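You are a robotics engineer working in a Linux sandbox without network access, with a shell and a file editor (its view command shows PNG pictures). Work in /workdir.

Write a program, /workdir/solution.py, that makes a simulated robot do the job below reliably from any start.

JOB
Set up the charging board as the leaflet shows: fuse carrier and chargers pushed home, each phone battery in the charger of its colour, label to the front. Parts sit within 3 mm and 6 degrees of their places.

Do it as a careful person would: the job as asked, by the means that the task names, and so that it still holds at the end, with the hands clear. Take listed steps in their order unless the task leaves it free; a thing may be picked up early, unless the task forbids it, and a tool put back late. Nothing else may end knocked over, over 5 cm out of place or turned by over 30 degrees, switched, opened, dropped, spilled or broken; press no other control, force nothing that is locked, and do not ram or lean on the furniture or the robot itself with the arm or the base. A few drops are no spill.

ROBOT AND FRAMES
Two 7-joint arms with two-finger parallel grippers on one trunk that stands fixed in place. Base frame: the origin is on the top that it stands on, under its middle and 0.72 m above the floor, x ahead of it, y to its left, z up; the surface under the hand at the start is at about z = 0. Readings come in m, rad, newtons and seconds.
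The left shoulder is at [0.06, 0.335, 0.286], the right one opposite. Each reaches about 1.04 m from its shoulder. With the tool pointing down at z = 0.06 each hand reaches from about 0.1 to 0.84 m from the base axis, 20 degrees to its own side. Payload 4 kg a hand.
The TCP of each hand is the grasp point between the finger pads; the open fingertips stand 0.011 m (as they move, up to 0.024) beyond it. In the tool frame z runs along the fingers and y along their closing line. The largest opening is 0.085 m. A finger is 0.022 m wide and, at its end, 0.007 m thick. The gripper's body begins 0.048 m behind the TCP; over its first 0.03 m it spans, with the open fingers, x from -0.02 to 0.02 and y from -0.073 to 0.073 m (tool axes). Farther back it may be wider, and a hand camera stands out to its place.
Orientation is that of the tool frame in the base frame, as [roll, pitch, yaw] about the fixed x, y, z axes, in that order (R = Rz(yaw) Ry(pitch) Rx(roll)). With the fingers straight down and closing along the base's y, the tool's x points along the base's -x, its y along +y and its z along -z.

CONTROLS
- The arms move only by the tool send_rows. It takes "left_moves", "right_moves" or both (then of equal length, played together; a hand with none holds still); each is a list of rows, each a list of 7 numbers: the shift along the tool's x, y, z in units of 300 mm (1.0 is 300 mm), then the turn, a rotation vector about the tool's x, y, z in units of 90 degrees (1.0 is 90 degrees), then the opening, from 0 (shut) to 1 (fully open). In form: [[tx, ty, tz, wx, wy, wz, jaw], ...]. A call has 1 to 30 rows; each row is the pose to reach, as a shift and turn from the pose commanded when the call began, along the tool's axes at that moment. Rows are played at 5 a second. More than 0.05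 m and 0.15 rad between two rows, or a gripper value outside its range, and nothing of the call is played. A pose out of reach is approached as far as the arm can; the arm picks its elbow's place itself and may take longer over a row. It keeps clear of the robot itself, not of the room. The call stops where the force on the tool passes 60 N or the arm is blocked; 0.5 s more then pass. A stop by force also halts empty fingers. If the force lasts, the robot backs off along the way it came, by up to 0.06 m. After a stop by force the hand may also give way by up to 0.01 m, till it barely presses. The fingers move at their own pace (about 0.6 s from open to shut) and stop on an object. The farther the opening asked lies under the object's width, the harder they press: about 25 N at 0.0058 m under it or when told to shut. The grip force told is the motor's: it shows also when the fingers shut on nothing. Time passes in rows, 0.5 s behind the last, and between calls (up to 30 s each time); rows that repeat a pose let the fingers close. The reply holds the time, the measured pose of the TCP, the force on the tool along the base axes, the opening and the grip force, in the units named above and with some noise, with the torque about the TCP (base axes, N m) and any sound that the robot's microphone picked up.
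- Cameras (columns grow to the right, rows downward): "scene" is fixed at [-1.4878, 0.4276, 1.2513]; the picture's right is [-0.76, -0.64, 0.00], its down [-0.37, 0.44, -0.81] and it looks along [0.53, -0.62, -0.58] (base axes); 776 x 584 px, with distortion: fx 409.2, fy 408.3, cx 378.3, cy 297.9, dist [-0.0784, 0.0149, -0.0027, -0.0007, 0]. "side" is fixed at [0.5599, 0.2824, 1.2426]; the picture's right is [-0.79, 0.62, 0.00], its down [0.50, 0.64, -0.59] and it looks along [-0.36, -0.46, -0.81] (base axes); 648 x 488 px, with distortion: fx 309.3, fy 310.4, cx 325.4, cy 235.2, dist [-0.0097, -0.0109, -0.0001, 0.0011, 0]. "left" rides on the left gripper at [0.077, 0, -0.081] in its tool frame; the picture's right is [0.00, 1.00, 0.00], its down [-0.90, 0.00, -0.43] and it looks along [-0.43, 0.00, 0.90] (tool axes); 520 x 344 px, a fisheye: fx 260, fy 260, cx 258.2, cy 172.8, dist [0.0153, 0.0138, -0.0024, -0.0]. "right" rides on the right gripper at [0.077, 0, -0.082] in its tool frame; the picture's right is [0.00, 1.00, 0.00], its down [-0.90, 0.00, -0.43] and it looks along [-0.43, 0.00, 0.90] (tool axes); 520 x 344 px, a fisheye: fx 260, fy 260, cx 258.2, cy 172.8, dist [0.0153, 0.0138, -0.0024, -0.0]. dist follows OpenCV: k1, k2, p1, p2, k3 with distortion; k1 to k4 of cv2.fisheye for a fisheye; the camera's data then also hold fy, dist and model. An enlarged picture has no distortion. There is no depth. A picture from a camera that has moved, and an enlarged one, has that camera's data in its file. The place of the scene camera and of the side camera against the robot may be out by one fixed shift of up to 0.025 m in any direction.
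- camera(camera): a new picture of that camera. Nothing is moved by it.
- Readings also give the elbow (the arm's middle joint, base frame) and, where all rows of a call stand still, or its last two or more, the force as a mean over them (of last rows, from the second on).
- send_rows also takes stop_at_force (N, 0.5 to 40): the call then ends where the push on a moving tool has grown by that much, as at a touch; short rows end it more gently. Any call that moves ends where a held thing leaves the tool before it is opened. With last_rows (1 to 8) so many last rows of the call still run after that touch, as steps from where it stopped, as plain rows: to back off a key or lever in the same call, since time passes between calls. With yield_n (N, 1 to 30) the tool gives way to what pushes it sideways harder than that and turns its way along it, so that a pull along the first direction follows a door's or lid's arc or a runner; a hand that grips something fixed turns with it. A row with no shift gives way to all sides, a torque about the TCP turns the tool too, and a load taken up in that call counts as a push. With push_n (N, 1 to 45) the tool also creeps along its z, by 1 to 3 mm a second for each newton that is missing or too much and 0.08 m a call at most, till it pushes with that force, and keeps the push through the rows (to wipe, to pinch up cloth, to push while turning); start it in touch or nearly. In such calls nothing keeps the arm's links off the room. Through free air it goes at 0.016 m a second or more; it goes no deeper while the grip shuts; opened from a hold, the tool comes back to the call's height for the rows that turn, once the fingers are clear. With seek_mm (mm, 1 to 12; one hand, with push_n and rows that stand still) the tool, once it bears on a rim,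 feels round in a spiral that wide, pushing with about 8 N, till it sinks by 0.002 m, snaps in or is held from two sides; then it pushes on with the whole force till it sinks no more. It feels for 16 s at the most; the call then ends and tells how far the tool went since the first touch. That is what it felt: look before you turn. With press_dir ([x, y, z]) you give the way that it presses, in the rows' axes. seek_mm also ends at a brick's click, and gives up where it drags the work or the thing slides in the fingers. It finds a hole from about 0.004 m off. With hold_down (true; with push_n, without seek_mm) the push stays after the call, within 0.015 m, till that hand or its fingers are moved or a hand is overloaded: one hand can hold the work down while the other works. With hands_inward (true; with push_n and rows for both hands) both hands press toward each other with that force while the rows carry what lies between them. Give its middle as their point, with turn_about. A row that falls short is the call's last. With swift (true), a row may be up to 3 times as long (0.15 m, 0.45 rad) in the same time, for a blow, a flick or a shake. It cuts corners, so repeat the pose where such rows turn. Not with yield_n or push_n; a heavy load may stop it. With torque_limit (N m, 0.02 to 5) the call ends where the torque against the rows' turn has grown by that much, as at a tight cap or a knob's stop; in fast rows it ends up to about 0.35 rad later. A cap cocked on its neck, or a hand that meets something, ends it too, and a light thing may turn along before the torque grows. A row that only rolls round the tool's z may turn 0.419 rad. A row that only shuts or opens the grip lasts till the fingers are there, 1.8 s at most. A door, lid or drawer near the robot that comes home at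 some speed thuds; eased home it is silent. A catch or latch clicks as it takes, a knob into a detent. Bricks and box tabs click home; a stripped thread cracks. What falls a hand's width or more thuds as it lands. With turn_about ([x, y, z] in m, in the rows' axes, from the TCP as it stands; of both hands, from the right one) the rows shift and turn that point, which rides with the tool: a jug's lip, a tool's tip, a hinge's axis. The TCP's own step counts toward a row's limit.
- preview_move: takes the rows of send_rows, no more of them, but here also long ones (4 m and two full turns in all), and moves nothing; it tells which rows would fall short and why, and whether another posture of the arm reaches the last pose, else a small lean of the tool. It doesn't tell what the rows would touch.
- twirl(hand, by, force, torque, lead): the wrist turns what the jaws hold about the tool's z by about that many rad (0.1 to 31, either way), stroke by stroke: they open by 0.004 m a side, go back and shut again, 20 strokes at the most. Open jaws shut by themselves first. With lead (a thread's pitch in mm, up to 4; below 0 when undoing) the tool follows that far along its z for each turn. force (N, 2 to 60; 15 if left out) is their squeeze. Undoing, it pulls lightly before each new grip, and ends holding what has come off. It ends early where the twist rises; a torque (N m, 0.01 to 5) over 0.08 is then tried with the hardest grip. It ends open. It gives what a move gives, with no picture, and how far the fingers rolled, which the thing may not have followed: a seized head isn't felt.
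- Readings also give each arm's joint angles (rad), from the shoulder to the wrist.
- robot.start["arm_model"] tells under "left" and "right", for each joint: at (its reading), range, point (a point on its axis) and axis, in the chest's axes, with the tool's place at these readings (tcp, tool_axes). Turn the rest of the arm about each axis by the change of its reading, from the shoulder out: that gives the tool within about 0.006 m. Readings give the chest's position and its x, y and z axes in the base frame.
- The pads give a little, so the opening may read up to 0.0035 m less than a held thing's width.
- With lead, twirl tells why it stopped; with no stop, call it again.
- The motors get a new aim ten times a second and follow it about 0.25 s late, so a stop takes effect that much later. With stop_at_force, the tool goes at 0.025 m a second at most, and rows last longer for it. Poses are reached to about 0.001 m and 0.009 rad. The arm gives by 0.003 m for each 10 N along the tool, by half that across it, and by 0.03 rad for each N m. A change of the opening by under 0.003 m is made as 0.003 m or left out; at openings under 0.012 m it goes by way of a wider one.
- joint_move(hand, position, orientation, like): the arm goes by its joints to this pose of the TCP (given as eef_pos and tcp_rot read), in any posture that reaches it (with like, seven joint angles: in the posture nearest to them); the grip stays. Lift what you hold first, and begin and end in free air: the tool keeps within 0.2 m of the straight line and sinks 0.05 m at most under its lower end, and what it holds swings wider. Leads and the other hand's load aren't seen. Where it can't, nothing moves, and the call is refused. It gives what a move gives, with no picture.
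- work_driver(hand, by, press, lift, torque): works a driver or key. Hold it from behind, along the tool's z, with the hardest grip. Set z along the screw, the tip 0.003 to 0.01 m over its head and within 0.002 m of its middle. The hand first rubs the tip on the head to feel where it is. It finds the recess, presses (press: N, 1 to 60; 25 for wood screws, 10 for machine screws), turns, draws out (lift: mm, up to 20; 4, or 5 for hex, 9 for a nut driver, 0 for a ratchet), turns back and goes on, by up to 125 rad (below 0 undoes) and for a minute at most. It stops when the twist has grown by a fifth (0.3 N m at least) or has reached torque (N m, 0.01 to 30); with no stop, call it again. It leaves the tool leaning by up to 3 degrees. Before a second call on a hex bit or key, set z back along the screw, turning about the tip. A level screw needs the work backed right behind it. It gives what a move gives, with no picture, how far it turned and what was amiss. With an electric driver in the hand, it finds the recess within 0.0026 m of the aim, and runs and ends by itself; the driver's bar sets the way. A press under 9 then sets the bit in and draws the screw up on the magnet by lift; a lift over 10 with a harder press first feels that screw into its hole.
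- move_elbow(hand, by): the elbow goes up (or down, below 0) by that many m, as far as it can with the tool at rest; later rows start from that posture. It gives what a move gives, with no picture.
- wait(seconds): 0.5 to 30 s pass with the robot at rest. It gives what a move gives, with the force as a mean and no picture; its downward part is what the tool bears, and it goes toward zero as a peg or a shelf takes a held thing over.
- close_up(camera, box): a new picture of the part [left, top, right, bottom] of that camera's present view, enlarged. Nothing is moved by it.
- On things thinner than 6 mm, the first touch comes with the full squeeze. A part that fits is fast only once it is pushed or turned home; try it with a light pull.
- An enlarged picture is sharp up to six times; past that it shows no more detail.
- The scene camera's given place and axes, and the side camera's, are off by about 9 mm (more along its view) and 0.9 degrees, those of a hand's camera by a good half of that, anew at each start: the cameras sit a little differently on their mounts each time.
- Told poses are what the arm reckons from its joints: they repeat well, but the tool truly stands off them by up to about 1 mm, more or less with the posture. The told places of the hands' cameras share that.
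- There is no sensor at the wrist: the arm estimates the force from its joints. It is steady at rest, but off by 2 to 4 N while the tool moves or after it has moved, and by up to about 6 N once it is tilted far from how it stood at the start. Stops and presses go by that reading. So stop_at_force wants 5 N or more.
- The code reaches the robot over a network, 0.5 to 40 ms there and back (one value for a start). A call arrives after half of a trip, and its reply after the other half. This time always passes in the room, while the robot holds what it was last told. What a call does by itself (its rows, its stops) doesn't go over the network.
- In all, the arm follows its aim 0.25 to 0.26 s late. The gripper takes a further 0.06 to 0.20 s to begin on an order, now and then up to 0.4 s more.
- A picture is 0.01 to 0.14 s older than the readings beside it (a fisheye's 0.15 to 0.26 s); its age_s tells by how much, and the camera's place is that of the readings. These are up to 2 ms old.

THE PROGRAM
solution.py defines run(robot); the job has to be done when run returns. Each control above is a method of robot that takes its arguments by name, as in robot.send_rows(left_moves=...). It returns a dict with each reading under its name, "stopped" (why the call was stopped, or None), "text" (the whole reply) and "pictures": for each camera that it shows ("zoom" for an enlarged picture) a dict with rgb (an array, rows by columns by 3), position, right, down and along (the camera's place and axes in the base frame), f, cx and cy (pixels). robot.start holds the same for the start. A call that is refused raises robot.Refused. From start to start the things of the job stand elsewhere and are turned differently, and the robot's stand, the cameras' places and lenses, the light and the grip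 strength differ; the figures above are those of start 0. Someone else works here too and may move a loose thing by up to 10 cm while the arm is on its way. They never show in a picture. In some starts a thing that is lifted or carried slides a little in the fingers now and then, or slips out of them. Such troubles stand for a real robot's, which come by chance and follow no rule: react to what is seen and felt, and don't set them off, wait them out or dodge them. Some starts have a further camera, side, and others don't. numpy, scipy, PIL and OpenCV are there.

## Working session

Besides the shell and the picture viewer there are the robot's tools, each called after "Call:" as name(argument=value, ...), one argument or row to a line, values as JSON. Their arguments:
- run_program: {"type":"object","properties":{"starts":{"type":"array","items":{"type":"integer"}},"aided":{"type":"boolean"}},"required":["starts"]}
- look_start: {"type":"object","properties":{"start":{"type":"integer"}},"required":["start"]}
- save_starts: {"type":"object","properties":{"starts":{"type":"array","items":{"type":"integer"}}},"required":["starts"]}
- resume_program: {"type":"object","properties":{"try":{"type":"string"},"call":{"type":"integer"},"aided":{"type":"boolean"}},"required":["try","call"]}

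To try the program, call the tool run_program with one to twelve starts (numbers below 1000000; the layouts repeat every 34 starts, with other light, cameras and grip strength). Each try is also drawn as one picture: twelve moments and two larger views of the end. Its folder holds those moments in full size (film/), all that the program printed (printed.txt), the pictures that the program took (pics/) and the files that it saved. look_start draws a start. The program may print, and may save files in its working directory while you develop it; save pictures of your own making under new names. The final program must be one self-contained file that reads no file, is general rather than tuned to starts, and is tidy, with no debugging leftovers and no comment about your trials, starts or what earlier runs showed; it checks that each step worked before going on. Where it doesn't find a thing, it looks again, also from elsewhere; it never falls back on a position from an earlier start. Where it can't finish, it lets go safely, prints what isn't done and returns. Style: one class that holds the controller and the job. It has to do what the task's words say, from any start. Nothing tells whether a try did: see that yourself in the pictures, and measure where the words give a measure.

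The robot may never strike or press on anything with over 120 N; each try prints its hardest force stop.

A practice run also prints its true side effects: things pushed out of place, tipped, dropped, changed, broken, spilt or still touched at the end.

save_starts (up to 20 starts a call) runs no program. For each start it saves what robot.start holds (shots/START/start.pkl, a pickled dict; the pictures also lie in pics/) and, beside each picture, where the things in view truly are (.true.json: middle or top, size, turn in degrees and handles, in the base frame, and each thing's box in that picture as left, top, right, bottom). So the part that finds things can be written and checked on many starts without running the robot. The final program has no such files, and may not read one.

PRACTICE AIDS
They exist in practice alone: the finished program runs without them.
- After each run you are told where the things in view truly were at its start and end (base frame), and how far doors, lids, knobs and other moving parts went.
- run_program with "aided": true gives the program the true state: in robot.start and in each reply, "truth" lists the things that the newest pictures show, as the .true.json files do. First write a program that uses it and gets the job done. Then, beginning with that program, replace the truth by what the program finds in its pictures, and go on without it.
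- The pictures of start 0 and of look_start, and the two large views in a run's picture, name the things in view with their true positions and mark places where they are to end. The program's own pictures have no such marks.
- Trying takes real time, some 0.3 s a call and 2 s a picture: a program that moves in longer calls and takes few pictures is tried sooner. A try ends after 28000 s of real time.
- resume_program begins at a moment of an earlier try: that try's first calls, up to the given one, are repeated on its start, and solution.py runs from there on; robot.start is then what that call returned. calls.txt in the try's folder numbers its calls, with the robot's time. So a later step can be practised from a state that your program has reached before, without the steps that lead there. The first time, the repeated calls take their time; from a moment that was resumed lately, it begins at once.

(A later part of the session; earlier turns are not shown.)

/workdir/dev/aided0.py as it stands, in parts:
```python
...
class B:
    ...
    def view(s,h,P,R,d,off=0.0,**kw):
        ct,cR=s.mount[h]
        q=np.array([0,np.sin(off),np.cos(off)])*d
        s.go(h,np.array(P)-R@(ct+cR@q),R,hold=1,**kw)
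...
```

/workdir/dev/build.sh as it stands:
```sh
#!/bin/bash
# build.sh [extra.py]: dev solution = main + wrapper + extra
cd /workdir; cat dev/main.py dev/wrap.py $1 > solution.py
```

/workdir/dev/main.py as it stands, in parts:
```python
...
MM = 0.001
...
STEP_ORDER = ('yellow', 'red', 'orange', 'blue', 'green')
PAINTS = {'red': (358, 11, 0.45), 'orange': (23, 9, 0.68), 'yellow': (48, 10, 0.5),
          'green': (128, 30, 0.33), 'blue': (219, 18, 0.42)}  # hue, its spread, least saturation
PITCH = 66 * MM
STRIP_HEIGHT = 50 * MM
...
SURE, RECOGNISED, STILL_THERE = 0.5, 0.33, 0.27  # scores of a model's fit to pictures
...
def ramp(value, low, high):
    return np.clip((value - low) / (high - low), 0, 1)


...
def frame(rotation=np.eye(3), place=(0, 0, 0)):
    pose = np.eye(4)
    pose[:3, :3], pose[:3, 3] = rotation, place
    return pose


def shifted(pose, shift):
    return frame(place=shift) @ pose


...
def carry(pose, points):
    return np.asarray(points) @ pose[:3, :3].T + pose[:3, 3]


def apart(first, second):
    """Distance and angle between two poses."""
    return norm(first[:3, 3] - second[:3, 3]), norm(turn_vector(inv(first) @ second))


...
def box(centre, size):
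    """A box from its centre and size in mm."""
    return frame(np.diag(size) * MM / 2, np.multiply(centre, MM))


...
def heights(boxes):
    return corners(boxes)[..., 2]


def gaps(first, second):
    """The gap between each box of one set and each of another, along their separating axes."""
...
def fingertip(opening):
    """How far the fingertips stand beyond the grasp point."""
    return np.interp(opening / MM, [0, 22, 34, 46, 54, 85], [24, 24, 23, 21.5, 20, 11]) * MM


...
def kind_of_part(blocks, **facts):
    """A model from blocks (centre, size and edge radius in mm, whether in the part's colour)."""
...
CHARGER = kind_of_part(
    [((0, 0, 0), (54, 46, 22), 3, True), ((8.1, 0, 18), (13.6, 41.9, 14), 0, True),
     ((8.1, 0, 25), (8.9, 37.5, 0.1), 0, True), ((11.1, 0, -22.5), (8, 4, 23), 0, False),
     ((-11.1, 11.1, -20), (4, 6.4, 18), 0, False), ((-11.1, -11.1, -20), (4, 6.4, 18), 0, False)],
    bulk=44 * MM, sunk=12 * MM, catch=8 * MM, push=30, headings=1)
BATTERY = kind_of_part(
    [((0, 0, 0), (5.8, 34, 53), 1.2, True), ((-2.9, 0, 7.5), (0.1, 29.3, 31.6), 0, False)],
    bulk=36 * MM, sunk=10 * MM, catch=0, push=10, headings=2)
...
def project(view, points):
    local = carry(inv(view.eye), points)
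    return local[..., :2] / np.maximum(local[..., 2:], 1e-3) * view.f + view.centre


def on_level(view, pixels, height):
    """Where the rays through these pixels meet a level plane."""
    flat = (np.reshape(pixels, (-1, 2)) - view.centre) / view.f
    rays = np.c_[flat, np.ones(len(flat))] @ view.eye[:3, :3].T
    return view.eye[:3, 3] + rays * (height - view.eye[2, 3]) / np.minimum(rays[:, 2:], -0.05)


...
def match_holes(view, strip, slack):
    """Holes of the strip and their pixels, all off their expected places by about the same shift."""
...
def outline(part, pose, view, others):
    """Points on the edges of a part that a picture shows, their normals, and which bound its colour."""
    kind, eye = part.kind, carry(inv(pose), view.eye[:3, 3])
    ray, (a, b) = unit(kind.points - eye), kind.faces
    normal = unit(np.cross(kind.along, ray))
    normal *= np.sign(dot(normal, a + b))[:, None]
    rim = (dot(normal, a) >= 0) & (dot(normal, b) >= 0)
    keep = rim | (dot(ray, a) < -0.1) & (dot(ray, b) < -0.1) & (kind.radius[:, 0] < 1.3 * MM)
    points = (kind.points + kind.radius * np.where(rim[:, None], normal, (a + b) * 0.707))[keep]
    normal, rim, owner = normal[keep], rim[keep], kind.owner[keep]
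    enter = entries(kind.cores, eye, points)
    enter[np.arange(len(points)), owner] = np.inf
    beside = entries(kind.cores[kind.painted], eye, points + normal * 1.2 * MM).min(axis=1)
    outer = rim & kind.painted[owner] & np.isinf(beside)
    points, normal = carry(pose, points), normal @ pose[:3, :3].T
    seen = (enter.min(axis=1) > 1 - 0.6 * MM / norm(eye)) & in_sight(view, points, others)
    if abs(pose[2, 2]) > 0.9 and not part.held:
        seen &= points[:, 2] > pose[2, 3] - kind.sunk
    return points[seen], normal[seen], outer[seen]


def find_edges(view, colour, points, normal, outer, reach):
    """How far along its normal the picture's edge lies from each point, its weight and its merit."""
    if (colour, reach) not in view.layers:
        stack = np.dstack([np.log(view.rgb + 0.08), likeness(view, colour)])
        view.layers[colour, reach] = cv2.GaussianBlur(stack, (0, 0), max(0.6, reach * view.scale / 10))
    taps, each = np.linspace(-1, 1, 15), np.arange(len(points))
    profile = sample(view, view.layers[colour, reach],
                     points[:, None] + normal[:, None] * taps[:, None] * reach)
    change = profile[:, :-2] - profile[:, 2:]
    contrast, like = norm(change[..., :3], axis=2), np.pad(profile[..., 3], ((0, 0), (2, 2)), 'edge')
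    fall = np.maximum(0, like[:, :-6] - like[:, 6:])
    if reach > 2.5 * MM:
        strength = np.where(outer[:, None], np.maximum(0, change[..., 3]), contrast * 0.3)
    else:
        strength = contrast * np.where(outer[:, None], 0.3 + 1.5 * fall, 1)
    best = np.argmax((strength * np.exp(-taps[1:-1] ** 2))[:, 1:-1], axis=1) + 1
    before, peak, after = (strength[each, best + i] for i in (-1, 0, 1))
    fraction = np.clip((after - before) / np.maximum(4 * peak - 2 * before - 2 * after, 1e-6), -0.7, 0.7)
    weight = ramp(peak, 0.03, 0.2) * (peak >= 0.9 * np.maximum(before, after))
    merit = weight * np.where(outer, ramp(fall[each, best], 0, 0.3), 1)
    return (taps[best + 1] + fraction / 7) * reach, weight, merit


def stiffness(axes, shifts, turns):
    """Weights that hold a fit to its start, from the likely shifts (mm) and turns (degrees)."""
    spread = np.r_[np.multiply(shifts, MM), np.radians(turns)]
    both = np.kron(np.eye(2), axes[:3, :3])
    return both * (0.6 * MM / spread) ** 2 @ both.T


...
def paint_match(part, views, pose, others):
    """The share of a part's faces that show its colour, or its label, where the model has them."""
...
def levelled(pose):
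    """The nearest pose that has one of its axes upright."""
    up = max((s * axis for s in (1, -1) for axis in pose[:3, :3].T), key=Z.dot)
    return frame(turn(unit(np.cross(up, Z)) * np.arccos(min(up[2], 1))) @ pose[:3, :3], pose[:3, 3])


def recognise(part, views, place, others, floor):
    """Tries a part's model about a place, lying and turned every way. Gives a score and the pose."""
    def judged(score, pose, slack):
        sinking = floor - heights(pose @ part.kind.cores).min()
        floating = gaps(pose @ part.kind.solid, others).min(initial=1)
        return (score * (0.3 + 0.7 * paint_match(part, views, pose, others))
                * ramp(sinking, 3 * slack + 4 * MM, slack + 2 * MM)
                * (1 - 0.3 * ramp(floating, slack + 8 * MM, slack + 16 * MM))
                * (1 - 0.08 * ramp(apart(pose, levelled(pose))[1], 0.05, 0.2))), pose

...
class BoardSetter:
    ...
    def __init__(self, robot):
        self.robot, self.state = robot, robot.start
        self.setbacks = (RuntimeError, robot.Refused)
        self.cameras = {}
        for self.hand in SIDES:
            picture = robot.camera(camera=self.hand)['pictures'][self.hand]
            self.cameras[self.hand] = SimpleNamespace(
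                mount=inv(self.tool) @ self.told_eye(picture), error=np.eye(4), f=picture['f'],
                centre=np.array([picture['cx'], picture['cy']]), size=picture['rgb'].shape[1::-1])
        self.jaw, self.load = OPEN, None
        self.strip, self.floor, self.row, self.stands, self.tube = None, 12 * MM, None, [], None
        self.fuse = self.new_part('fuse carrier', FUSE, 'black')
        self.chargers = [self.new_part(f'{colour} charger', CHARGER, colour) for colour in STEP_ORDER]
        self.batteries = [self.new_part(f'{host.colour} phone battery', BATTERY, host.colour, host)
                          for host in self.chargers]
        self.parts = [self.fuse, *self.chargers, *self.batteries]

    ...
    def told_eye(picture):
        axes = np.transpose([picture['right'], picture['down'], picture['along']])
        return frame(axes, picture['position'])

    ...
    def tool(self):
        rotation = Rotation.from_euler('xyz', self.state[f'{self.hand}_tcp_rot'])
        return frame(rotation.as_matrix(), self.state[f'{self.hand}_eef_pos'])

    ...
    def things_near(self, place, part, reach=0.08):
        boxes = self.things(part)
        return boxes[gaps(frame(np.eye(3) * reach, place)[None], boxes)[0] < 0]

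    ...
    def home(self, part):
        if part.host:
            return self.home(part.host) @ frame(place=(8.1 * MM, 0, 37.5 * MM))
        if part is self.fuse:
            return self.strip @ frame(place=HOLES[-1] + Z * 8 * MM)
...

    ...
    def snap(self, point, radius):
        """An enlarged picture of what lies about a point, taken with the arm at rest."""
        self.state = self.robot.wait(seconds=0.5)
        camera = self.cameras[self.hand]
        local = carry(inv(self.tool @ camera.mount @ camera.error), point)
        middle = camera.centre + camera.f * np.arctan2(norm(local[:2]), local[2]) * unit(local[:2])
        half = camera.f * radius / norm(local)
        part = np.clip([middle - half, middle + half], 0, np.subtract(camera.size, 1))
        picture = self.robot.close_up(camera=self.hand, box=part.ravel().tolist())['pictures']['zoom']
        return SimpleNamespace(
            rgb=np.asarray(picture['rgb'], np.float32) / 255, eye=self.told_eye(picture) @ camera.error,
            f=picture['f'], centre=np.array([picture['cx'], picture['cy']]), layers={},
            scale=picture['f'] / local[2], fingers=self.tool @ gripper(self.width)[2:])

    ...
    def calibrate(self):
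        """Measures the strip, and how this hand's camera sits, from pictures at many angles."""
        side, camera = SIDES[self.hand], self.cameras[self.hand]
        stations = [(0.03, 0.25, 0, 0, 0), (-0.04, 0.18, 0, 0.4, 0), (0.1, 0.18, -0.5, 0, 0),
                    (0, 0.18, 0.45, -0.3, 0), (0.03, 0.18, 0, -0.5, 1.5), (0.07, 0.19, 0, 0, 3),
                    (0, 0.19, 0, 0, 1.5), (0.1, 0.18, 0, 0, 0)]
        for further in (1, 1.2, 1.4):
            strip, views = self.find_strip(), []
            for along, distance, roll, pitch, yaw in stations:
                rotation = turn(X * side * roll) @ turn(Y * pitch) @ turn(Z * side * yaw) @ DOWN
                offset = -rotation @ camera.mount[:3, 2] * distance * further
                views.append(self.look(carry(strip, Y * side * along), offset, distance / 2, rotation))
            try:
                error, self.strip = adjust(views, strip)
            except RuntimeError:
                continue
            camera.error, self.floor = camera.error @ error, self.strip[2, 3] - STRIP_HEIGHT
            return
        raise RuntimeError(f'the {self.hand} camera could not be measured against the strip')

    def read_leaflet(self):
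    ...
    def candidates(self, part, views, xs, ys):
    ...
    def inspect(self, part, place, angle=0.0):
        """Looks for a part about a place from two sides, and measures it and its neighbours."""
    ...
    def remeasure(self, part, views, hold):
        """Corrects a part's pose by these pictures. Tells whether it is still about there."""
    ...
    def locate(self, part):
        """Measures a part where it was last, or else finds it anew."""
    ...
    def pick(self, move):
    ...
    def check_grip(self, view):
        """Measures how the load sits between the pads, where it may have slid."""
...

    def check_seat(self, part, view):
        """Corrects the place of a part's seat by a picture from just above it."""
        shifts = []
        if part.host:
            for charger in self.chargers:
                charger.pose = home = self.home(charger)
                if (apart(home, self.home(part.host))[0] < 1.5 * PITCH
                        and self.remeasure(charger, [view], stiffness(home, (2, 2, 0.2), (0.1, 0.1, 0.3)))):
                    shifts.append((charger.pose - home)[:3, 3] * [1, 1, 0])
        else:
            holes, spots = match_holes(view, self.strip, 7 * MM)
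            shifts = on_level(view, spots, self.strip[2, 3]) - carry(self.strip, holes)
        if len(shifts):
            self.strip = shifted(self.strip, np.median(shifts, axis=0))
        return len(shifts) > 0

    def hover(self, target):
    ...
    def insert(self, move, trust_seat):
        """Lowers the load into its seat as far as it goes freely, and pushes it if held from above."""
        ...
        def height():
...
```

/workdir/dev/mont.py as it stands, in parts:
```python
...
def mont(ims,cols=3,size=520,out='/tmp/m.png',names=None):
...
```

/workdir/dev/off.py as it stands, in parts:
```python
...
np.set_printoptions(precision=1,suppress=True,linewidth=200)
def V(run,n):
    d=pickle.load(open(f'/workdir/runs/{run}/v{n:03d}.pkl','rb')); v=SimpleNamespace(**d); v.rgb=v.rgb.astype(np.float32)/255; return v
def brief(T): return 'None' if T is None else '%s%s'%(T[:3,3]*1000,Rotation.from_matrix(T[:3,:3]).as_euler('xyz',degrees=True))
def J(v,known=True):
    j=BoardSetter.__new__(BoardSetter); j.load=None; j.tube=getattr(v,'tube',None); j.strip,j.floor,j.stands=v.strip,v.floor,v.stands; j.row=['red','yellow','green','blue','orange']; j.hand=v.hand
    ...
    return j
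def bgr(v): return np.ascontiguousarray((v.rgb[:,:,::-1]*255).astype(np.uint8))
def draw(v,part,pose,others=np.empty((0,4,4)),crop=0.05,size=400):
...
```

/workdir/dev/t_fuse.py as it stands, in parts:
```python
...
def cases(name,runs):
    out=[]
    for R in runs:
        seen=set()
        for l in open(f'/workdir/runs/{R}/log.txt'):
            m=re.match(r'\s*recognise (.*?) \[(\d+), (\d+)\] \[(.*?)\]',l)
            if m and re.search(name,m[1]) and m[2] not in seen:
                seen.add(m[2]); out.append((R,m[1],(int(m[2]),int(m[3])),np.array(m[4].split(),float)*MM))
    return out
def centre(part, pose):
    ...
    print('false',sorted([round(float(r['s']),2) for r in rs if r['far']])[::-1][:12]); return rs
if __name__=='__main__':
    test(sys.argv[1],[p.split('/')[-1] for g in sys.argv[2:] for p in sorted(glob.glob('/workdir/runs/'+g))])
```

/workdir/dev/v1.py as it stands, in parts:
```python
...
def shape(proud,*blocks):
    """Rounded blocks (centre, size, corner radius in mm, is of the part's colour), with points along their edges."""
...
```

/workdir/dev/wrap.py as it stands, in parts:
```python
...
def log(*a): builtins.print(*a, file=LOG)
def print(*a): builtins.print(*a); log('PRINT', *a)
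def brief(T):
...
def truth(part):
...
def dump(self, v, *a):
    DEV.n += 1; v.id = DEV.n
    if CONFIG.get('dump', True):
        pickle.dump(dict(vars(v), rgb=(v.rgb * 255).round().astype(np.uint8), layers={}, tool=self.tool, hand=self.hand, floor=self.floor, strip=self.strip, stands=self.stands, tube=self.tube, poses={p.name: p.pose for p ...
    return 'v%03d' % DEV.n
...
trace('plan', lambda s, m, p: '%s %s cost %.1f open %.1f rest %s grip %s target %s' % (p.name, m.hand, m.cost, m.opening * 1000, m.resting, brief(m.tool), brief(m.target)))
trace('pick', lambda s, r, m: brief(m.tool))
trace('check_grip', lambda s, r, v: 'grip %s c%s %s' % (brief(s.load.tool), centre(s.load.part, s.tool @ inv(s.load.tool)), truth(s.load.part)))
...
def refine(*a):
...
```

```bash
cd /workdir; dev/e <<'EOF'
rep("{'red': (358, 11, 0.45), 'orange': (23, 9, 0.68), 'yellow': (48, 10, 0.5),\n          'green': (128, 30, 0.33), 'blue': (219, 18, 0.42)}",
    "{'red': (0, 12, 0.45), 'orange': (24, 9, 0.66), 'yellow': (49, 11, 0.5),\n          'green': (130, 30, 0.35), 'blue': (221, 18, 0.44)}")
rep("size=picture['rgb'].shape[1::-1])","size=picture['rgb'].shape[1::-1],\n                tint=np.ones(3, np.float32))")
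rep("rgb=np.asarray(picture['rgb'], np.float32) / 255, eye","rgb=np.float32(picture['rgb']) / 255 / camera.tint, eye")
rep("""            camera.error, self.floor = camera.error @ error, self.strip[2, 3] - STRIP_HEIGHT
""","""            camera.error, self.floor = camera.error @ error, self.strip[2, 3] - STRIP_HEIGHT
            pixels = np.concatenate([view.rgb[::8, ::8].reshape(-1, 3) + 0.01 for view in views])
            camera.tint = np.median(pixels / pixels.mean(axis=1, keepdims=True), axis=0)
""")
EOF
sed -i "s/rgb=(v.rgb \* 255).round().astype(np.uint8),/rgb=(v.rgb * self.cameras[self.hand].tint * 255).round().astype(np.uint8), tint=self.cameras[self.hand].tint,/" dev/wrap.py
python3 - <<'EOF'
s=open('/workdir/dev/off.py').read()
s=s.replace("v.rgb=v.rgb.astype(np.float32)/255; return v","v.rgb=v.rgb.astype(np.float32)/255\n    v.rgb/=v.tint if hasattr(v,'tint') else old_tint(run,v.hand) if n>19 else 1\n    return v")
s=s.replace("def V(run,n):","""import functools
@functools.cache
def old_tint(run,hand):
    vs=[v for v in (V(run,n) for n in range(1,20)) if v.hand==hand]
    px=np.concatenate([v.rgb[::8,::8].reshape(-1,3)+0.01 for v in vs]); return np.median(px/px.mean(1,keepdims=True),axis=0)
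def V(run,n):""").replace("(v.rgb[:,:,::-1]*255)","(v.rgb[:,:,::-1].clip(0,1)*255)")
open('/workdir/dev/off.py','w').write(s)
EOF
cat > /tmp/t2.py <<'EOF'
import sys; sys.path.insert(0,'/workdir/dev')
from off import *
R='020_start11'; ims=[]; print(old_tint(R,'right'),old_tint(R,'left'),old_tint('020_start3','left'))
for n,name in ((133,'yellow charger'),(174,'green charger'),(191,'green charger')):
    v=V(R,n); j=J(v); p=j.by[name]; home=j.home(p); print(v.load[0],v.scale*MM)
    load=j.by[v.load[0]]; load.held=True
    o=np.r_[j.things_near(home[:3,3],p),v.tool@inv(v.load[1])@BATTERY.solid]
    for hold in (stiffness(home,(2,2,0.2),(0.1,0.1,0.3)),stiffness(home,(2,2,2),(1,1,1))):
        s,q=refine(p,[v],home,(4,4,2,2,1.2,1.2),o,hold); print('%.2f'%s,brief(inv(home)@q))
    ims+=[draw(v,p,home,o,0.05,600)]
mont(ims,3,480)
EOF
python3 /tmp/t2.py
```

```text
[1.2 1.  0.8] [1.1 1.  0.9] [1. 1. 1.]
yellow phone battery 2.5308374741141404
0.46 [ 0.9  0.2 -0. ][-0. -0.  0.]
0.51 [ 1.3  0.2 -1.1][-0.1 -0.1  0.1]
green phone battery 2.7124454324001874
0.33 [ 0.1  0.7 -0. ][0. 0. 0.]
0.48 [ 0.7  0.6 -2.3][ 0.1  0.7 -0. ]
green phone battery 2.7086354693576586
0.30 [ 0.4  0.9 -0. ][ 0.  0. -0.]
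0.41 [ 1.   0.7 -2.5][-0.1  0.7  0. ]
```

View /tmp/m.png

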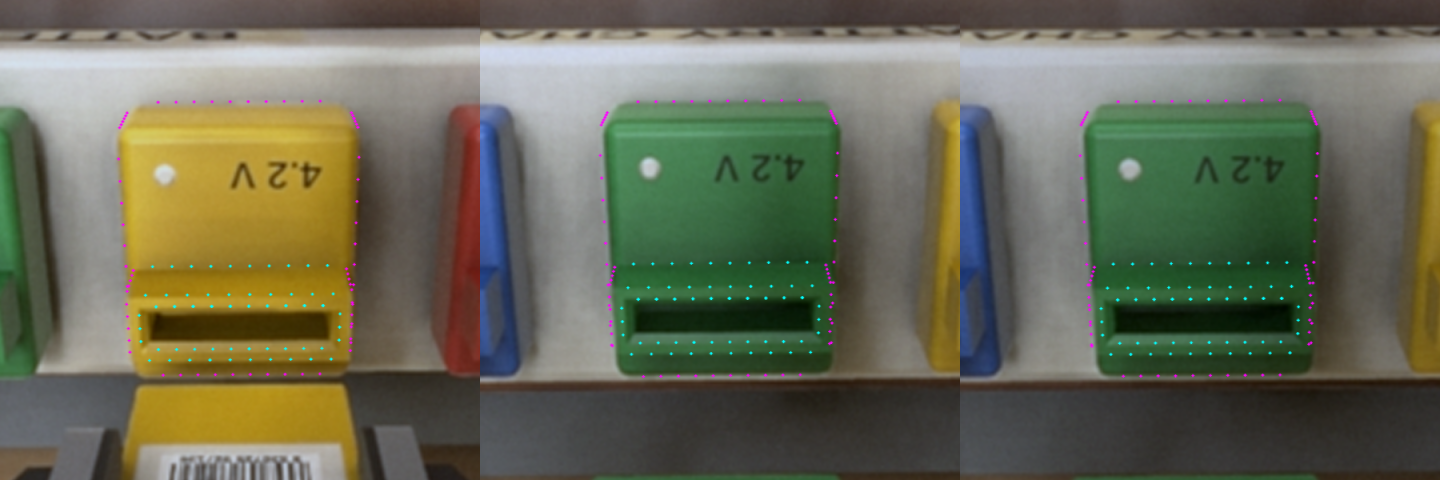

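```bash
cd /workdir; cat > dev/t_bias.py <<'EOF'
import sys,glob,inspect,collections,re; sys.path.insert(0,'/workdir/dev')
import t_fuse as T, main as M
from off import *
runs=[p.split('/')[-1] for g in ('019_start[06]','020*') for p in sorted(glob.glob('/workdir/runs/'+g))]
C=[]
for R in runs:
    L=open(f'/workdir/runs/{R}/log.txt').read().split('\n'); ids=[]
    for l in L:
        m=re.match(r'\s*snap.*v(\d+)',l)
        if m: ids.append(int(m[1]))
        m=re.match(r'\s*inspect \S+ (.*?) True \[(.*?)\]\[(.*?)\].*TRUE \[(.*?)\]',l)
        if m: C.append(('two',R,m[1],ids[-2:],frame(Rotation.from_euler('xyz',np.array(m[3].split(),float),degrees=True).as_matrix(),np.array(m[2].split(),float)*MM),np.array(m[4].split(),float)))
        if 'check_seat' in l:
            v=V(R,ids[-1])
            if 'battery' in v.load[0]:
                n=v.load[0].split()[0]+' charger'; C.append(('seat',R,n,ids[-1:],None,np.array(v.truth[n]['centre'])*1000))
C=C[::2] if len(sys.argv)<2 else C
views={(c[1],n):V(c[1],n) for c in C for n in c[3]}
def bench(label):
    out=collections.defaultdict(list)
    for mode,R,name,ns,pose,tc in C:
        vs=[views[R,n] for n in ns]; j=J(vs[0]); p=j.by[name]
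        for v in vs: v.layers={}
        hold=np.zeros((6,6))
        if mode=='seat': pose=j.home(p); hold=stiffness(pose,(2,2,0.2),(0.1,0.1,0.3))
        o=j.things_near(pose[:3,3],p)
        s,q=M.refine(p,vs,pose,(4,2,2,1.2,1.2),o,hold)
        out[mode,name.split()[-1]].append([s,*(T.centre(p,q)-tc)])
    print(label)
    for k,r in sorted(out.items()):
        r=np.array(r); print('  ',k,len(r),'score min %.2f med %.2f'%(r[:,0].min(),np.median(r[:,0])),'err',r[:,1:].mean(0),r[:,1:].std(0))
src=inspect.getsource(M.find_edges)
def var(*reps):
    s=src
    for a,b in reps: assert a in s; s=s.replace(a,b)
    exec(s,M.__dict__); bench(reps)
if __name__=='__main__':
    var()
    var(('np.log(view.rgb + 0.08)','1.7 * np.log(view.rgb + 0.3)'))
    var(('np.log(view.rgb + 0.08)','view.rgb'),('change = profile[:, :-2] - profile[:, 2:]','profile[..., :3] /= profile[..., :3].mean(axis=1, keepdims=True) + 0.08\n    change = profile[:, :-2] - profile[:, 2:]'))
EOF
python3 dev/t_bias.py
```

```text
Still running in the background as job /tmp/bash_jobs.1000/e21a6e9401b9 (pid 4562).
```

```bash
cd /workdir; free -m | head -2; python3 - <<'EOF'
s=open('dev/t_bias.py').read()
s=s.replace("views={(c[1],n):V(c[1],n) for c in C for n in c[3]}\n","").replace("views[R,n]","V(R,n)")
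open('dev/t_bias.py','w').write(s)
EOF
timeout 500 python3 dev/t_bias.py
```

```text
               total        used        free      shared  buff/cache   available
Mem:            3984         256        3824          13          55        3727
()
   ('seat', 'charger') 22 score min 0.26 med 0.35 err [ 0.2 -0.1 -0.6] [0.3 0.4 0.1]
   ('two', 'battery') 54 score min 0.48 med 0.75 err [ 0.5 -0.  -1.1] [0.7 0.3 0.5]
   ('two', 'carrier') 17 score min 0.38 med 0.60 err [ 0.3 -0.3 -0.4] [1.  0.5 1. ]
   ('two', 'charger') 54 score min 0.42 med 0.61 err [ 0.3  0.  -1.1] [0.7 0.5 0.3]
(('np.log(view.rgb + 0.08)', '1.7 * np.log(view.rgb + 0.3)'),)
   ('seat', 'charger') 22 score min 0.29 med 0.36 err [ 0.2 -0.1 -0.6] [0.3 0.4 0.1]
   ('two', 'battery') 54 score min 0.49 med 0.77 err [ 0.5 -0.  -1. ] [0.7 0.3 0.5]
   ('two', 'carrier') 17 score min 0.38 med 0.60 err [ 0.3 -0.3 -0.3] [1.  0.5 1. ]
   ('two', 'charger') 54 score min 0.42 med 0.61 err [ 0.3  0.  -1.1] [0.7 0.5 0.3]
(('np.log(view.rgb + 0.08)', 'view.rgb'), ('change = profile[:, :-2] - profile[:, 2:]', 'profile[..., :3] /= profile[..., :3].mean(axis=1, keepdims=True) + 0.08\n    change = profile[:, :-2] - profile[:, 2:]'))
   ('seat', 'charger') 22 score min 0.29 med 0.36 err [ 0.1 -0.2 -0.6] [0.3 0.4 0.1]
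   ('two', 'battery') 54 score min 0.60 med 0.77 err [ 0.5  0.  -1. ] [0.6 0.3 0.4]
   ('two', 'carrier') 17 score min 0.37 med 0.59 err [ 0.2 -0.3 -0.3] [1.  0.5 1. ]
   ('two', 'charger') 54 score min 0.43 med 0.62 err [ 0.3  0.  -1.1] [0.7 0.5 0.3]
```

```bash
cd /workdir; cat > /tmp/t6.py <<'EOF'
import sys,glob,inspect,collections,re; sys.path.insert(0,'/workdir/dev')
import t_fuse as T, main as M
from off import *
runs=[p.split('/')[-1] for g in ('019_start[06]','020*') for p in sorted(glob.glob('/workdir/runs/'+g))]
out=collections.defaultdict(list)
for R in runs:
    L=open(f'/workdir/runs/{R}/log.txt').read().split('\n'); ids=[]; name=None
    for l in L:
        m=re.match(r'\s*snap.*v(\d+)',l)
        if m: ids.append(int(m[1]))
        m=re.match(r'\s*plan \S+ (.*?) (left|right)',l)
        if m: name=m[1]
        seat='check_seat' in l and 'battery' in name
        if seat or re.match(r'\s*pick \d',l):
            v=V(R,ids[-1]); j=J(v); p=j.by[name]
            if seat: p=p.host; pose=j.home(p); hold=stiffness(pose,(2,2,0.2),(0.1,0.1,0.3))
            else: pose=p.pose; hold=stiffness(np.eye(4),(1,1,0.3),(0.5,0.5,1))
            o=j.things_near(pose[:3,3],p)
            for re_ in ((4,4,2,2,1.2,1.2),(4,4,2,2,2)):
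                s,q=refine(p,[v],pose,re_,o,hold)
                f=[refine(p,[v],shifted(pose,np.array(d)*MM),re_,o,hold) for d in ((0,12,0),(0,-20,0),(12,0,0),(-15,10,0))]
                out['seat' if seat else name.split()[-1],len(re_)].append([s,max(a for a,b in f),*(T.centre(p,q)-np.array(v.truth[p.name]['centre'])*1000)[:2]])
np.set_printoptions(precision=2)
for k,r in sorted(out.items()):
    r=np.array(r); print(k,len(r),'true',np.percentile(r[:,0],[0,10,50]),'false',np.percentile(r[:,1],[50,90,100]),r[:,2:].mean(0),r[:,2:].std(0))
EOF
python3 /tmp/t6.py
```

```text
('battery', 5) 38 true [0.66 0.75 0.85] false [0.35 0.52 0.66] [0.44 0.09] [0.65 0.34]
('battery', 6) 38 true [0.54 0.72 0.81] false [0.33 0.45 0.58] [0.42 0.1 ] [0.65 0.32]
('carrier', 5) 15 true [0.26 0.35 0.59] false [0.16 0.27 0.5 ] [ 0.21 -0.12] [0.89 0.46]
('carrier', 6) 15 true [0.18 0.32 0.54] false [0.14 0.21 0.33] [ 0.25 -0.12] [0.83 0.47]
('charger', 5) 30 true [0.75 0.78 0.8 ] false [0.34 0.37 0.45] [0.26 0.13] [0.71 0.48]
('charger', 6) 30 true [0.63 0.7  0.79] false [0.3  0.34 0.38] [0.34 0.13] [0.7  0.48]
('seat', 5) 38 true [0.4  0.45 0.55] false [0.35 0.45 0.48] [ 0.36 -0.12] [0.64 0.35]
('seat', 6) 38 true [0.24 0.31 0.37] false [0.25 0.31 0.34] [ 0.32 -0.11] [0.61 0.37]
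```

```bash
cd /workdir; cat > /tmp/t7.py <<'EOF'
import sys; sys.path.insert(0,'/workdir/dev')
import t_bias as B, main as M, inspect
from main import *
B.C[:]=[c for c in B.C if 'charger' in c[2]][::2]
exec(inspect.getsource(M.outline).replace('1 - 0.6 * MM','1 - 2 * MM'),M.__dict__)
def model(*slot,collar=((8.1, 0, 18), (13.6, 41.9, 14), 0, True)):
    k=kind_of_part([((0, 0, 0), (54, 46, 22), 3, True), collar, *slot, ((11.1, 0, -22.5), (8, 4, 23), 0, False),
     ((-11.1, 11.1, -20), (4, 6.4, 18), 0, False), ((-11.1, -11.1, -20), (4, 6.4, 18), 0, False)])
    vars(M.CHARGER).update(vars(k)); B.bench(slot)
model(((8.1, 0, 25), (8.9, 37.5, 0.1), 0, True))
model(((8.1, 0, 23.6), (6.4, 34.6, 0.1), 0, True))
model(((8.1, 0, 23.6), (6.8, 35, 0.1), 0, True))
model(((8, 0, 23.6), (6.2, 34.4, 0.1), 0, True))
model(((8.1, 0, 23.6), (6.4, 34.6, 0.1), 0, True),((8.1, 0, 25), (8.9, 37.5, 0.1), 0, True))
EOF
timeout 550 python3 /tmp/t7.py
```

```text
(((8.1, 0, 25), (8.9, 37.5, 0.1), 0, True),)
   ('seat', 'charger') 12 score min 0.31 med 0.34 err [ 0.4 -0.1 -0.7] [0.3 0.4 0.1]
   ('two', 'charger') 26 score min 0.42 med 0.57 err [ 0.2 -0.  -1.1] [0.7 0.5 0.3]
(((8.1, 0, 23.6), (6.4, 34.6, 0.1), 0, True),)
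   ('seat', 'charger') 12 score min 0.27 med 0.37 err [ 0.  -0.1 -0.7] [0.5 0.5 0.1]
   ('two', 'charger') 26 score min 0.48 med 0.65 err [ 0.3 -0.  -1.2] [0.7 0.5 0.3]
(((8.1, 0, 23.6), (6.8, 35, 0.1), 0, True),)
   ('seat', 'charger') 12 score min 0.30 med 0.34 err [ 0.1 -0.1 -0.7] [0.5 0.4 0.1]
   ('two', 'charger') 26 score min 0.46 med 0.62 err [ 0.3 -0.  -1.2] [0.7 0.5 0.3]
(((8, 0, 23.6), (6.2, 34.4, 0.1), 0, True),)
   ('seat', 'charger') 12 score min 0.28 med 0.36 err [ 0.1 -0.1 -0.7] [0.5 0.5 0.1]
   ('two', 'charger') 26 score min 0.49 med 0.66 err [ 0.3 -0.  -1.2] [0.7 0.5 0.3]
(((8.1, 0, 23.6), (6.4, 34.6, 0.1), 0, True), ((8.1, 0, 25), (8.9, 37.5, 0.1), 0, True))
   ('seat', 'charger') 12 score min 0.31 med 0.36 err [ 0.2 -0.1 -0.7] [0.4 0.4 0.1]
   ('two', 'charger') 26 score min 0.45 med 0.59 err [ 0.3 -0.  -1.1] [0.7 0.5 0.3]
```

```bash
cd /workdir; dev/e <<'EOF'
rep("((8.1, 0, 25), (8.9, 37.5, 0.1), 0, True)","((8, 0, 23.6), (6.2, 34.4, 0.1), 0, True)")
rep("(8.1, 0, 18), (13.6","(8, 0, 18), (13.6")
rep("(8.1 * MM, 0, 37.5 * MM)","(8 * MM, 0, 37.5 * MM)")
rep("1 - 0.6 * MM / norm(eye)","1 - 2 * MM / norm(eye)")
EOF
sed -i 's/hold=stiffness(pose,(2,2,0.2),(0.1,0.1,0.3))/hold=stiffness(pose,(2,2,2),(0.3,0.3,0.5))/; s/for re_ in ((4,4,2,2,1.2,1.2),(4,4,2,2,2))/for re_ in ((4,4,2,2,1.2,1.2),)/; s/^                f=\[/                if seat: S=np.array([8,0,24])*MM; q=shifted(pose,on_level(v,project(v,carry(q,S)),carry(pose,S)[2])[0]-carry(pose,S))\n                f=[/' /tmp/t6.py; python3 /tmp/t6.py
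```

```text
('battery', 6) 38 true [0.54 0.72 0.81] false [0.33 0.45 0.58] [0.42 0.1 ] [0.65 0.32]
('carrier', 6) 15 true [0.18 0.32 0.54] false [0.14 0.21 0.33] [ 0.25 -0.12] [0.83 0.47]
('charger', 6) 30 true [0.62 0.73 0.82] false [0.31 0.35 0.37] [0.32 0.13] [0.69 0.48]
('seat', 6) 38 true [0.34 0.38 0.49] false [0.28 0.32 0.35] [ 0.03 -0.14] [0.66 0.38]
```

```bash
cd /workdir; dev/e <<'EOF'
rep("SURE, RECOGNISED, STILL_THERE = 0.5, 0.33, 0.27  # scores","SURE, RECOGNISED, GLIMPSED = 0.5, 0.33, 0.25  # scores")
rep("max(STILL_THERE, unmoved","max(GLIMPSED, unmoved")
cut("# bulk: size of its patch","FUSE = kind","""# bulk: size of its patch of colour; plain: its least score from close by; sunk: below this a stand
# may hide it; entry: this far short of home it has entered its seat; push: force that seats it;
# headings: ways round that it enters.
""")
rep("bulk=17 * MM, sunk=7.5 * MM, catch=4 * MM,","bulk=17 * MM, plain=0.2, sunk=7.5 * MM, entry=13 * MM,")
rep("bulk=44 * MM, sunk=12 * MM, catch=8 * MM,","bulk=44 * MM, plain=0.45, sunk=12 * MM, entry=13 * MM,")
rep("bulk=36 * MM, sunk=10 * MM, catch=0,","bulk=36 * MM, plain=0.5, sunk=10 * MM, entry=8 * MM,")
rep("2 * tall - 1.5 * MM))","2 * tall + 2 * MM))")
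rep("(local[:, 2] < 0) & (local[:, 2] > -0.037)","(np.abs(local[:, 2] + 0.02) < 0.018)")
rep("(1 - 0.08 * ramp(apart(pose, levelled(pose))[1], 0.05, 0.2))","(1 - 0.12 * ramp(apart(pose, levelled(pose))[1], 0.02, 0.1))")
cut("    def remeasure(","    def locate(",'''    def remeasure(self, part, views, hold, least=GLIMPSED):
        """Corrects a part's pose by these pictures. Tells whether it is still about there."""
        others = self.things_near(part.pose[:3, 3], part)
        if self.load:
            others = np.r_[others, self.tool @ inv(self.load.tool) @ self.load.part.kind.solid]
        score, pose = refine(part, views, part.pose, FINE, others, hold)
        there = score > least and apart(pose, part.pose)[0] < 6 * MM
        if there:
            part.pose = pose
        return there

''')
rep("STAGES = ((20, (16, 8, 4)), (6, (4, 4, 2, 2)), (1, (4, 2, 2, 1.2, 1.2)))","FINE = (4, 4, 2, 2, 1.2, 1.2)\nSTAGES = ((20, (16, 8, 4)), (6, FINE[:4]), (1, FINE))")
rep("def pick(self, move):","def pick(self, move, trusting):")
rep("""        if not self.remeasure(part, [view], stiffness(np.eye(4), (1, 1, 0.3), (0.5, 0.5, 1))):
""","""        hold = stiffness(np.eye(4), (1, 1, 0.3), (0.5, 0.5, 1))
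        if not (self.remeasure(part, [view], hold, part.kind.plain) or trusting):
""")
rep("self.pick(move)","self.pick(move, trusting=setback)")
rep("trust_seat=setback","trusting=setback"); rep("def insert(self, move, trust_seat)","def insert(self, move, trusting)"); rep("or trust_seat","or trusting")
cut("        nothing = np.empty((0, 4, 4))\n","    def hover(",'''        pads = tool @ box((0, 0, fingertip(self.width) / MM - 20), (20, 1, 36))
        starts = [shifted(pose, downhill * slide * MM) for slide in range(0, 29, 4)]
        best, _ = refine(move.part, [view], pose, FINE[-2:], NOTHING, 4 * hold)
        best = max(GLIMPSED, best + 0.1)
        for start in starts:
            score, found = refine(move.part, [view], start, FINE, NOTHING, hold)
            score -= 0.002 * apart(found, pose)[0] / MM
            if score > best and gaps(pads[None], found @ move.part.kind.solid).min() < 0:
                best, move.tool = score, inv(found) @ tool

    def check_seat(self, part, view):
        """Corrects the strip's place by a picture of a part's seat. Tells whether the seat is there."""
        if part.host:
            home = part.host.pose = self.home(part.host)
            if not self.remeasure(part.host, [view], stiffness(home, (2, 2, 2), (0.3, 0.3, 0.5))):
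                return False
            slot = CHARGER.boxes[2, None, :3, 3]
            marks, pixels = carry(home, slot), project(view, carry(part.host.pose, slot))
        else:
            holes, pixels = match_holes(view, self.strip, 7 * MM)
            marks = carry(self.strip, holes)
        if len(marks):
            shift = np.median(on_level(view, pixels, marks[0, 2]) - marks, axis=0)
            self.strip = shifted(self.strip, shift)
        return len(marks) > 0

''')
rep("others=np.empty((0, 4, 4))","others=NOTHING")
rep("\n# The robot.\n","NOTHING = np.empty((0, 4, 4))\n\n# The robot.\n")
rep("        self.check_grip(self.snap((self.tool @ inv(self.load.tool))[:3, 3], 0.06))\n","")
rep("if height() > part.kind.catch + 5 * MM:","if height() > part.kind.entry:")
rep("if height() < part.kind.catch + 5 * MM:","if height() < part.kind.entry:")
rep("-Z * (part.kind.catch + 4 * MM)","-Z * part.kind.entry")
rep("above < part.kind.catch + 5 * MM and","above < part.kind.entry and")
rep("above < 2.5 * MM:","above < 1.8 * MM:")
EOF
sed -i "s/lambda s, r, m: brief(m.tool))/lambda s, r, m, *a: brief(m.tool))/" dev/wrap.py; dev/build.sh; python3 dev/t_fuse.py fuse '018*' '019*' '020*' | awk '{print $6, $8, $10}' | tr '\n' ';'
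```

```text
0.64 1.8 0/0;0.64 2.0 1/0;0.48 1.8 88/90;0.59 76.1 95/2;0.62 1.4 2/0;0.52 0.4 90/90;0.53 0.3 90/90;0.51 1.5 3/1;0.62 1.8 1/0;0.47 0.0 90/90;0.39 0.4 90/90;0.41 0.9 91/90;0.54 1.0 90/90;0.48 0.7 90/90;0.59 0.4 92/90;0.60 1.5 3/1;0.61 1.9 1/0;0.42 1.1 93/90;0.43 0.2 90/90;0.56 1.4 89/90;0.56 0.7 1/0;0.62 1.1 1/0;0.49 1.0 90/90;0.48 1.0 90/90;0.53 1.0 90/90;0.57 0.5 93/90;0.73 1.0 2/2;0.62 1.2 1/0;0.49 1.6 90/90;0.45 1.5 90/90;0.66 0.6 90/90;0.56 1.9 3/0;0.55 1.9 2/1;0.46 2.0 90/90;0.43 1.9 92/90;0.52 2.4 88/90;0.55 73.6 89/0;0.60 1.9 1/0;0.19, 0.16, ;
```

```bash
cd /workdir; cat > /tmp/t2.py <<'EOF'
import sys; sys.path.insert(0,'/workdir/dev')
from off import *
ims=[]
for R,ns,pl in (('018_start20',(56,57),(459.7,-197.3,75.8)),('020_start13',(56,57),(459.3,-195.1,74.1))):
    vs=[V(R,n) for n in ns]; j=J(vs[0]); pl=np.array(pl)*MM; area=np.arange(-0.07,0.07,0.003); fits=[]
    for st in [pl,*j.candidates(j.fuse,vs,pl[0]+area,pl[1]+area)[:3]]:
        o=j.things_near(st,j.fuse); s,p=recognise(j.fuse,vs,st,o,j.floor); print(st*1000,'%.2f'%s,brief(p),len(o)); fits.append((s,p,o))
    s,p,o=max(fits,key=lambda f:f[0]*(norm(f[1][:3,3]-pl)>0.03)); ims+=[draw(v,j.fuse,p,o,0.04) for v in vs]
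mont(ims,4,350)
EOF
python3 /tmp/t2.py
```

```text
[ 459.7 -197.3   75.8] 0.48 [ 460.3 -196.8   79.4][ 2.7 -0.8  1.3] 3
[ 464.7 -195.3   67.3] 0.48 [ 460.3 -196.8   79.4][  -2.8    0.8 -178.7] 3
[ 491.7 -225.3   17.3] 0.09 [ 488.6 -227.2   23.3][-89.8   0.9 -32.1] 3
[ 410.7 -240.3   27.3] 0.59 [ 416.4 -240.9   18.6][179.1  84.6  89.2] 3
[ 459.3 -195.1   74.1] 0.56 [ 460.7 -196.3   73.5][ -1.    2.7 134.5] 3
[ 461.3 -196.1   66.6] 0.56 [ 460.7 -196.3   73.5][ -1.    2.7 134.5] 3
[ 488.3 -226.1   16.6] 0.09 [ 488.6 -228.4   22.5][ 90.    0.  152.6] 3
[ 446.3 -211.1   96.6] 0.15 [ 447.6 -206.1   98.7][  92.7    0.8 -136.1] 2
```

View /tmp/m.png

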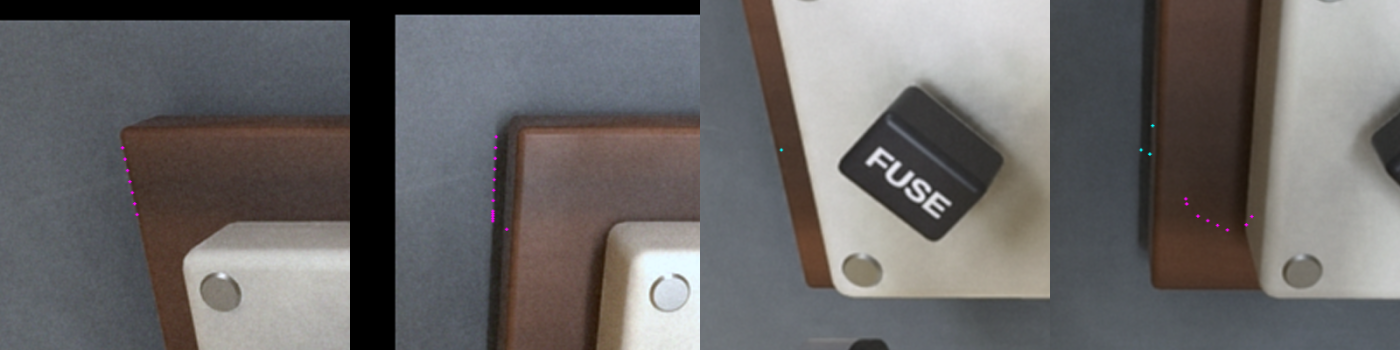

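```bash
cd /workdir; dev/e <<'EOF'
rep("return sum(matches) / (len(matches) + 5)","return sum(matches) / (0.8 * len(matches) + 0.2 * len(views) * len(inner))")
cut("    def judged(score, pose, slack):","    def starts(pose):",'''    def judged(score, pose, slack):
        heart = pose @ part.kind.boxes[:1] @ frame(np.eye(3) * 0.3)
        sinking = floor - heights(pose @ part.kind.cores).min()
        floating = gaps(pose @ part.kind.solid, others).min(initial=1)
        return (score * (0.3 + 0.7 * paint_match(part, views, pose, others))
                * (gaps(heart, others).min(initial=1) > 0)
                * ramp(sinking, 3 * slack + 4 * MM, slack + 2 * MM)
                * (1 - 0.3 * ramp(floating, slack + 8 * MM, slack + 16 * MM))
                * (1 - 0.12 * ramp(apart(pose, levelled(pose))[1], 0.02, 0.1))), pose

''')
EOF
python3 dev/t_fuse.py fuse '018*' '019*' '020*' | awk '/false/{print;next}{print $6, $8, $10}' | tr '\n' ';'; cat > /tmp/t2.py <<'EOF'
import sys; sys.path.insert(0,'/workdir/dev')
from off import *
R,ns,pl=('018_start20',(56,57),(460.3,-196.8,79.4))
vs=[V(R,n) for n in ns]; j=J(vs[0]); pl=np.array(pl)*MM; o=j.things_near(pl,j.fuse)
s,p=refine(j.fuse,vs,frame(np.eye(3),pl),FINE,o); print(s,brief(p),paint_match(j.fuse,vs,p,o))
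EOF
python3 /tmp/t2.py
```

```text
0.65 1.8 0/0;0.64 2.0 1/0;0.49 1.8 88/90;0.48 1.0 3/2;0.63 1.4 2/0;0.53 0.4 90/90;0.54 0.3 90/90;0.52 1.5 3/1;0.63 1.8 1/0;0.47 0.0 90/90;0.39 0.4 90/90;0.42 0.9 91/90;0.55 1.0 90/90;0.49 0.7 90/90;0.60 0.4 92/90;0.61 1.5 3/1;0.61 1.9 1/0;0.42 1.1 93/90;0.43 0.2 90/90;0.57 1.4 89/90;0.57 0.7 1/0;0.63 1.1 1/0;0.49 1.0 90/90;0.49 1.0 90/90;0.53 1.0 90/90;0.57 0.5 93/90;0.74 1.0 2/2;0.63 1.2 1/0;0.49 1.6 90/90;0.46 1.5 90/90;0.67 0.6 90/90;0.56 1.9 3/0;0.56 1.9 2/1;0.47 2.0 90/90;0.44 1.9 92/90;0.52 2.4 88/90;0.42 2.0 1/0;0.61 1.9 1/0;false [0.22, 0.2, 0.19, 0.19, 0.17, 0.17, 0.16, 0.15];0.6780081614198181 [ 460.3 -196.7   79.4][ 2.6 -0.8  1.2] 0.6301408
```

```bash
cd /workdir; dev/e <<'EOF'
rep("rgb=np.float32(picture['rgb']) / 255 / camera.tint, eye=self.told_eye(picture) @ camera.error,\n            f=picture['f'], centre=np.array([picture['cx'], picture['cy']]), layers={},\n",
"rgb=np.minimum(np.float32(picture['rgb']) / 255 / camera.tint, 1), layers={},\n            eye=self.told_eye(picture) @ camera.error,\n            f=picture['f'], centre=np.array([picture['cx'], picture['cy']]),\n")
EOF
sed -i 's/^    return v$/    v.rgb=v.rgb.clip(0,1); return v/' dev/off.py; python3 /tmp/t2.py; dev/build.sh; python3 dev/t_fuse.py 'charger|batt' '020_start11' '019_start0' | awk '/false/{print;next} $6<0.55||$8>2.2{print}'
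```

```text
0.7370838234640521 [ 460.3 -196.8   79.4][ 2.  -0.   1.1] 0.83835536
020_start11 (48, 49) yellow ph 0.49 err 0.6 tilt 0/0 None 1.3s
020_start11 (116, 117) orange ch 0.50 err 1.4 tilt 1/0 [ 439.3 -360.1] 1.7s
020_start11 (130, 131) yellow ph 0.51 err 0.5 tilt 0/0 [ 439.3 -360.1] 1.5s
020_start11 (145, 146) yellow ch 0.52 err 1.1 tilt 0/0 [ 439.3 -360.1] 1.8s
020_start11 (176, 177) yellow ch 0.49 err 1.1 tilt 1/0 [ 439.3 -360.1] 1.9s
020_start11 (178, 179) yellow ch 0.50 err 1.0 tilt 2/0 [ 439.3 -360.1] 1.9s
020_start11 (186, 187) yellow ch 0.47 err 0.9 tilt 1/0 [ 439.3 -360.1] 5.0s
019_start0 (74, 75) orange ch 0.50 err 1.4 tilt 0/0 None 1.9s
019_start0 (126, 127) yellow ch 0.49 err 1.3 tilt 1/0 None 2.1s
false [0.77, 0.75, 0.29, 0.18, 0.15, 0.14, 0.08, 0.04]
```

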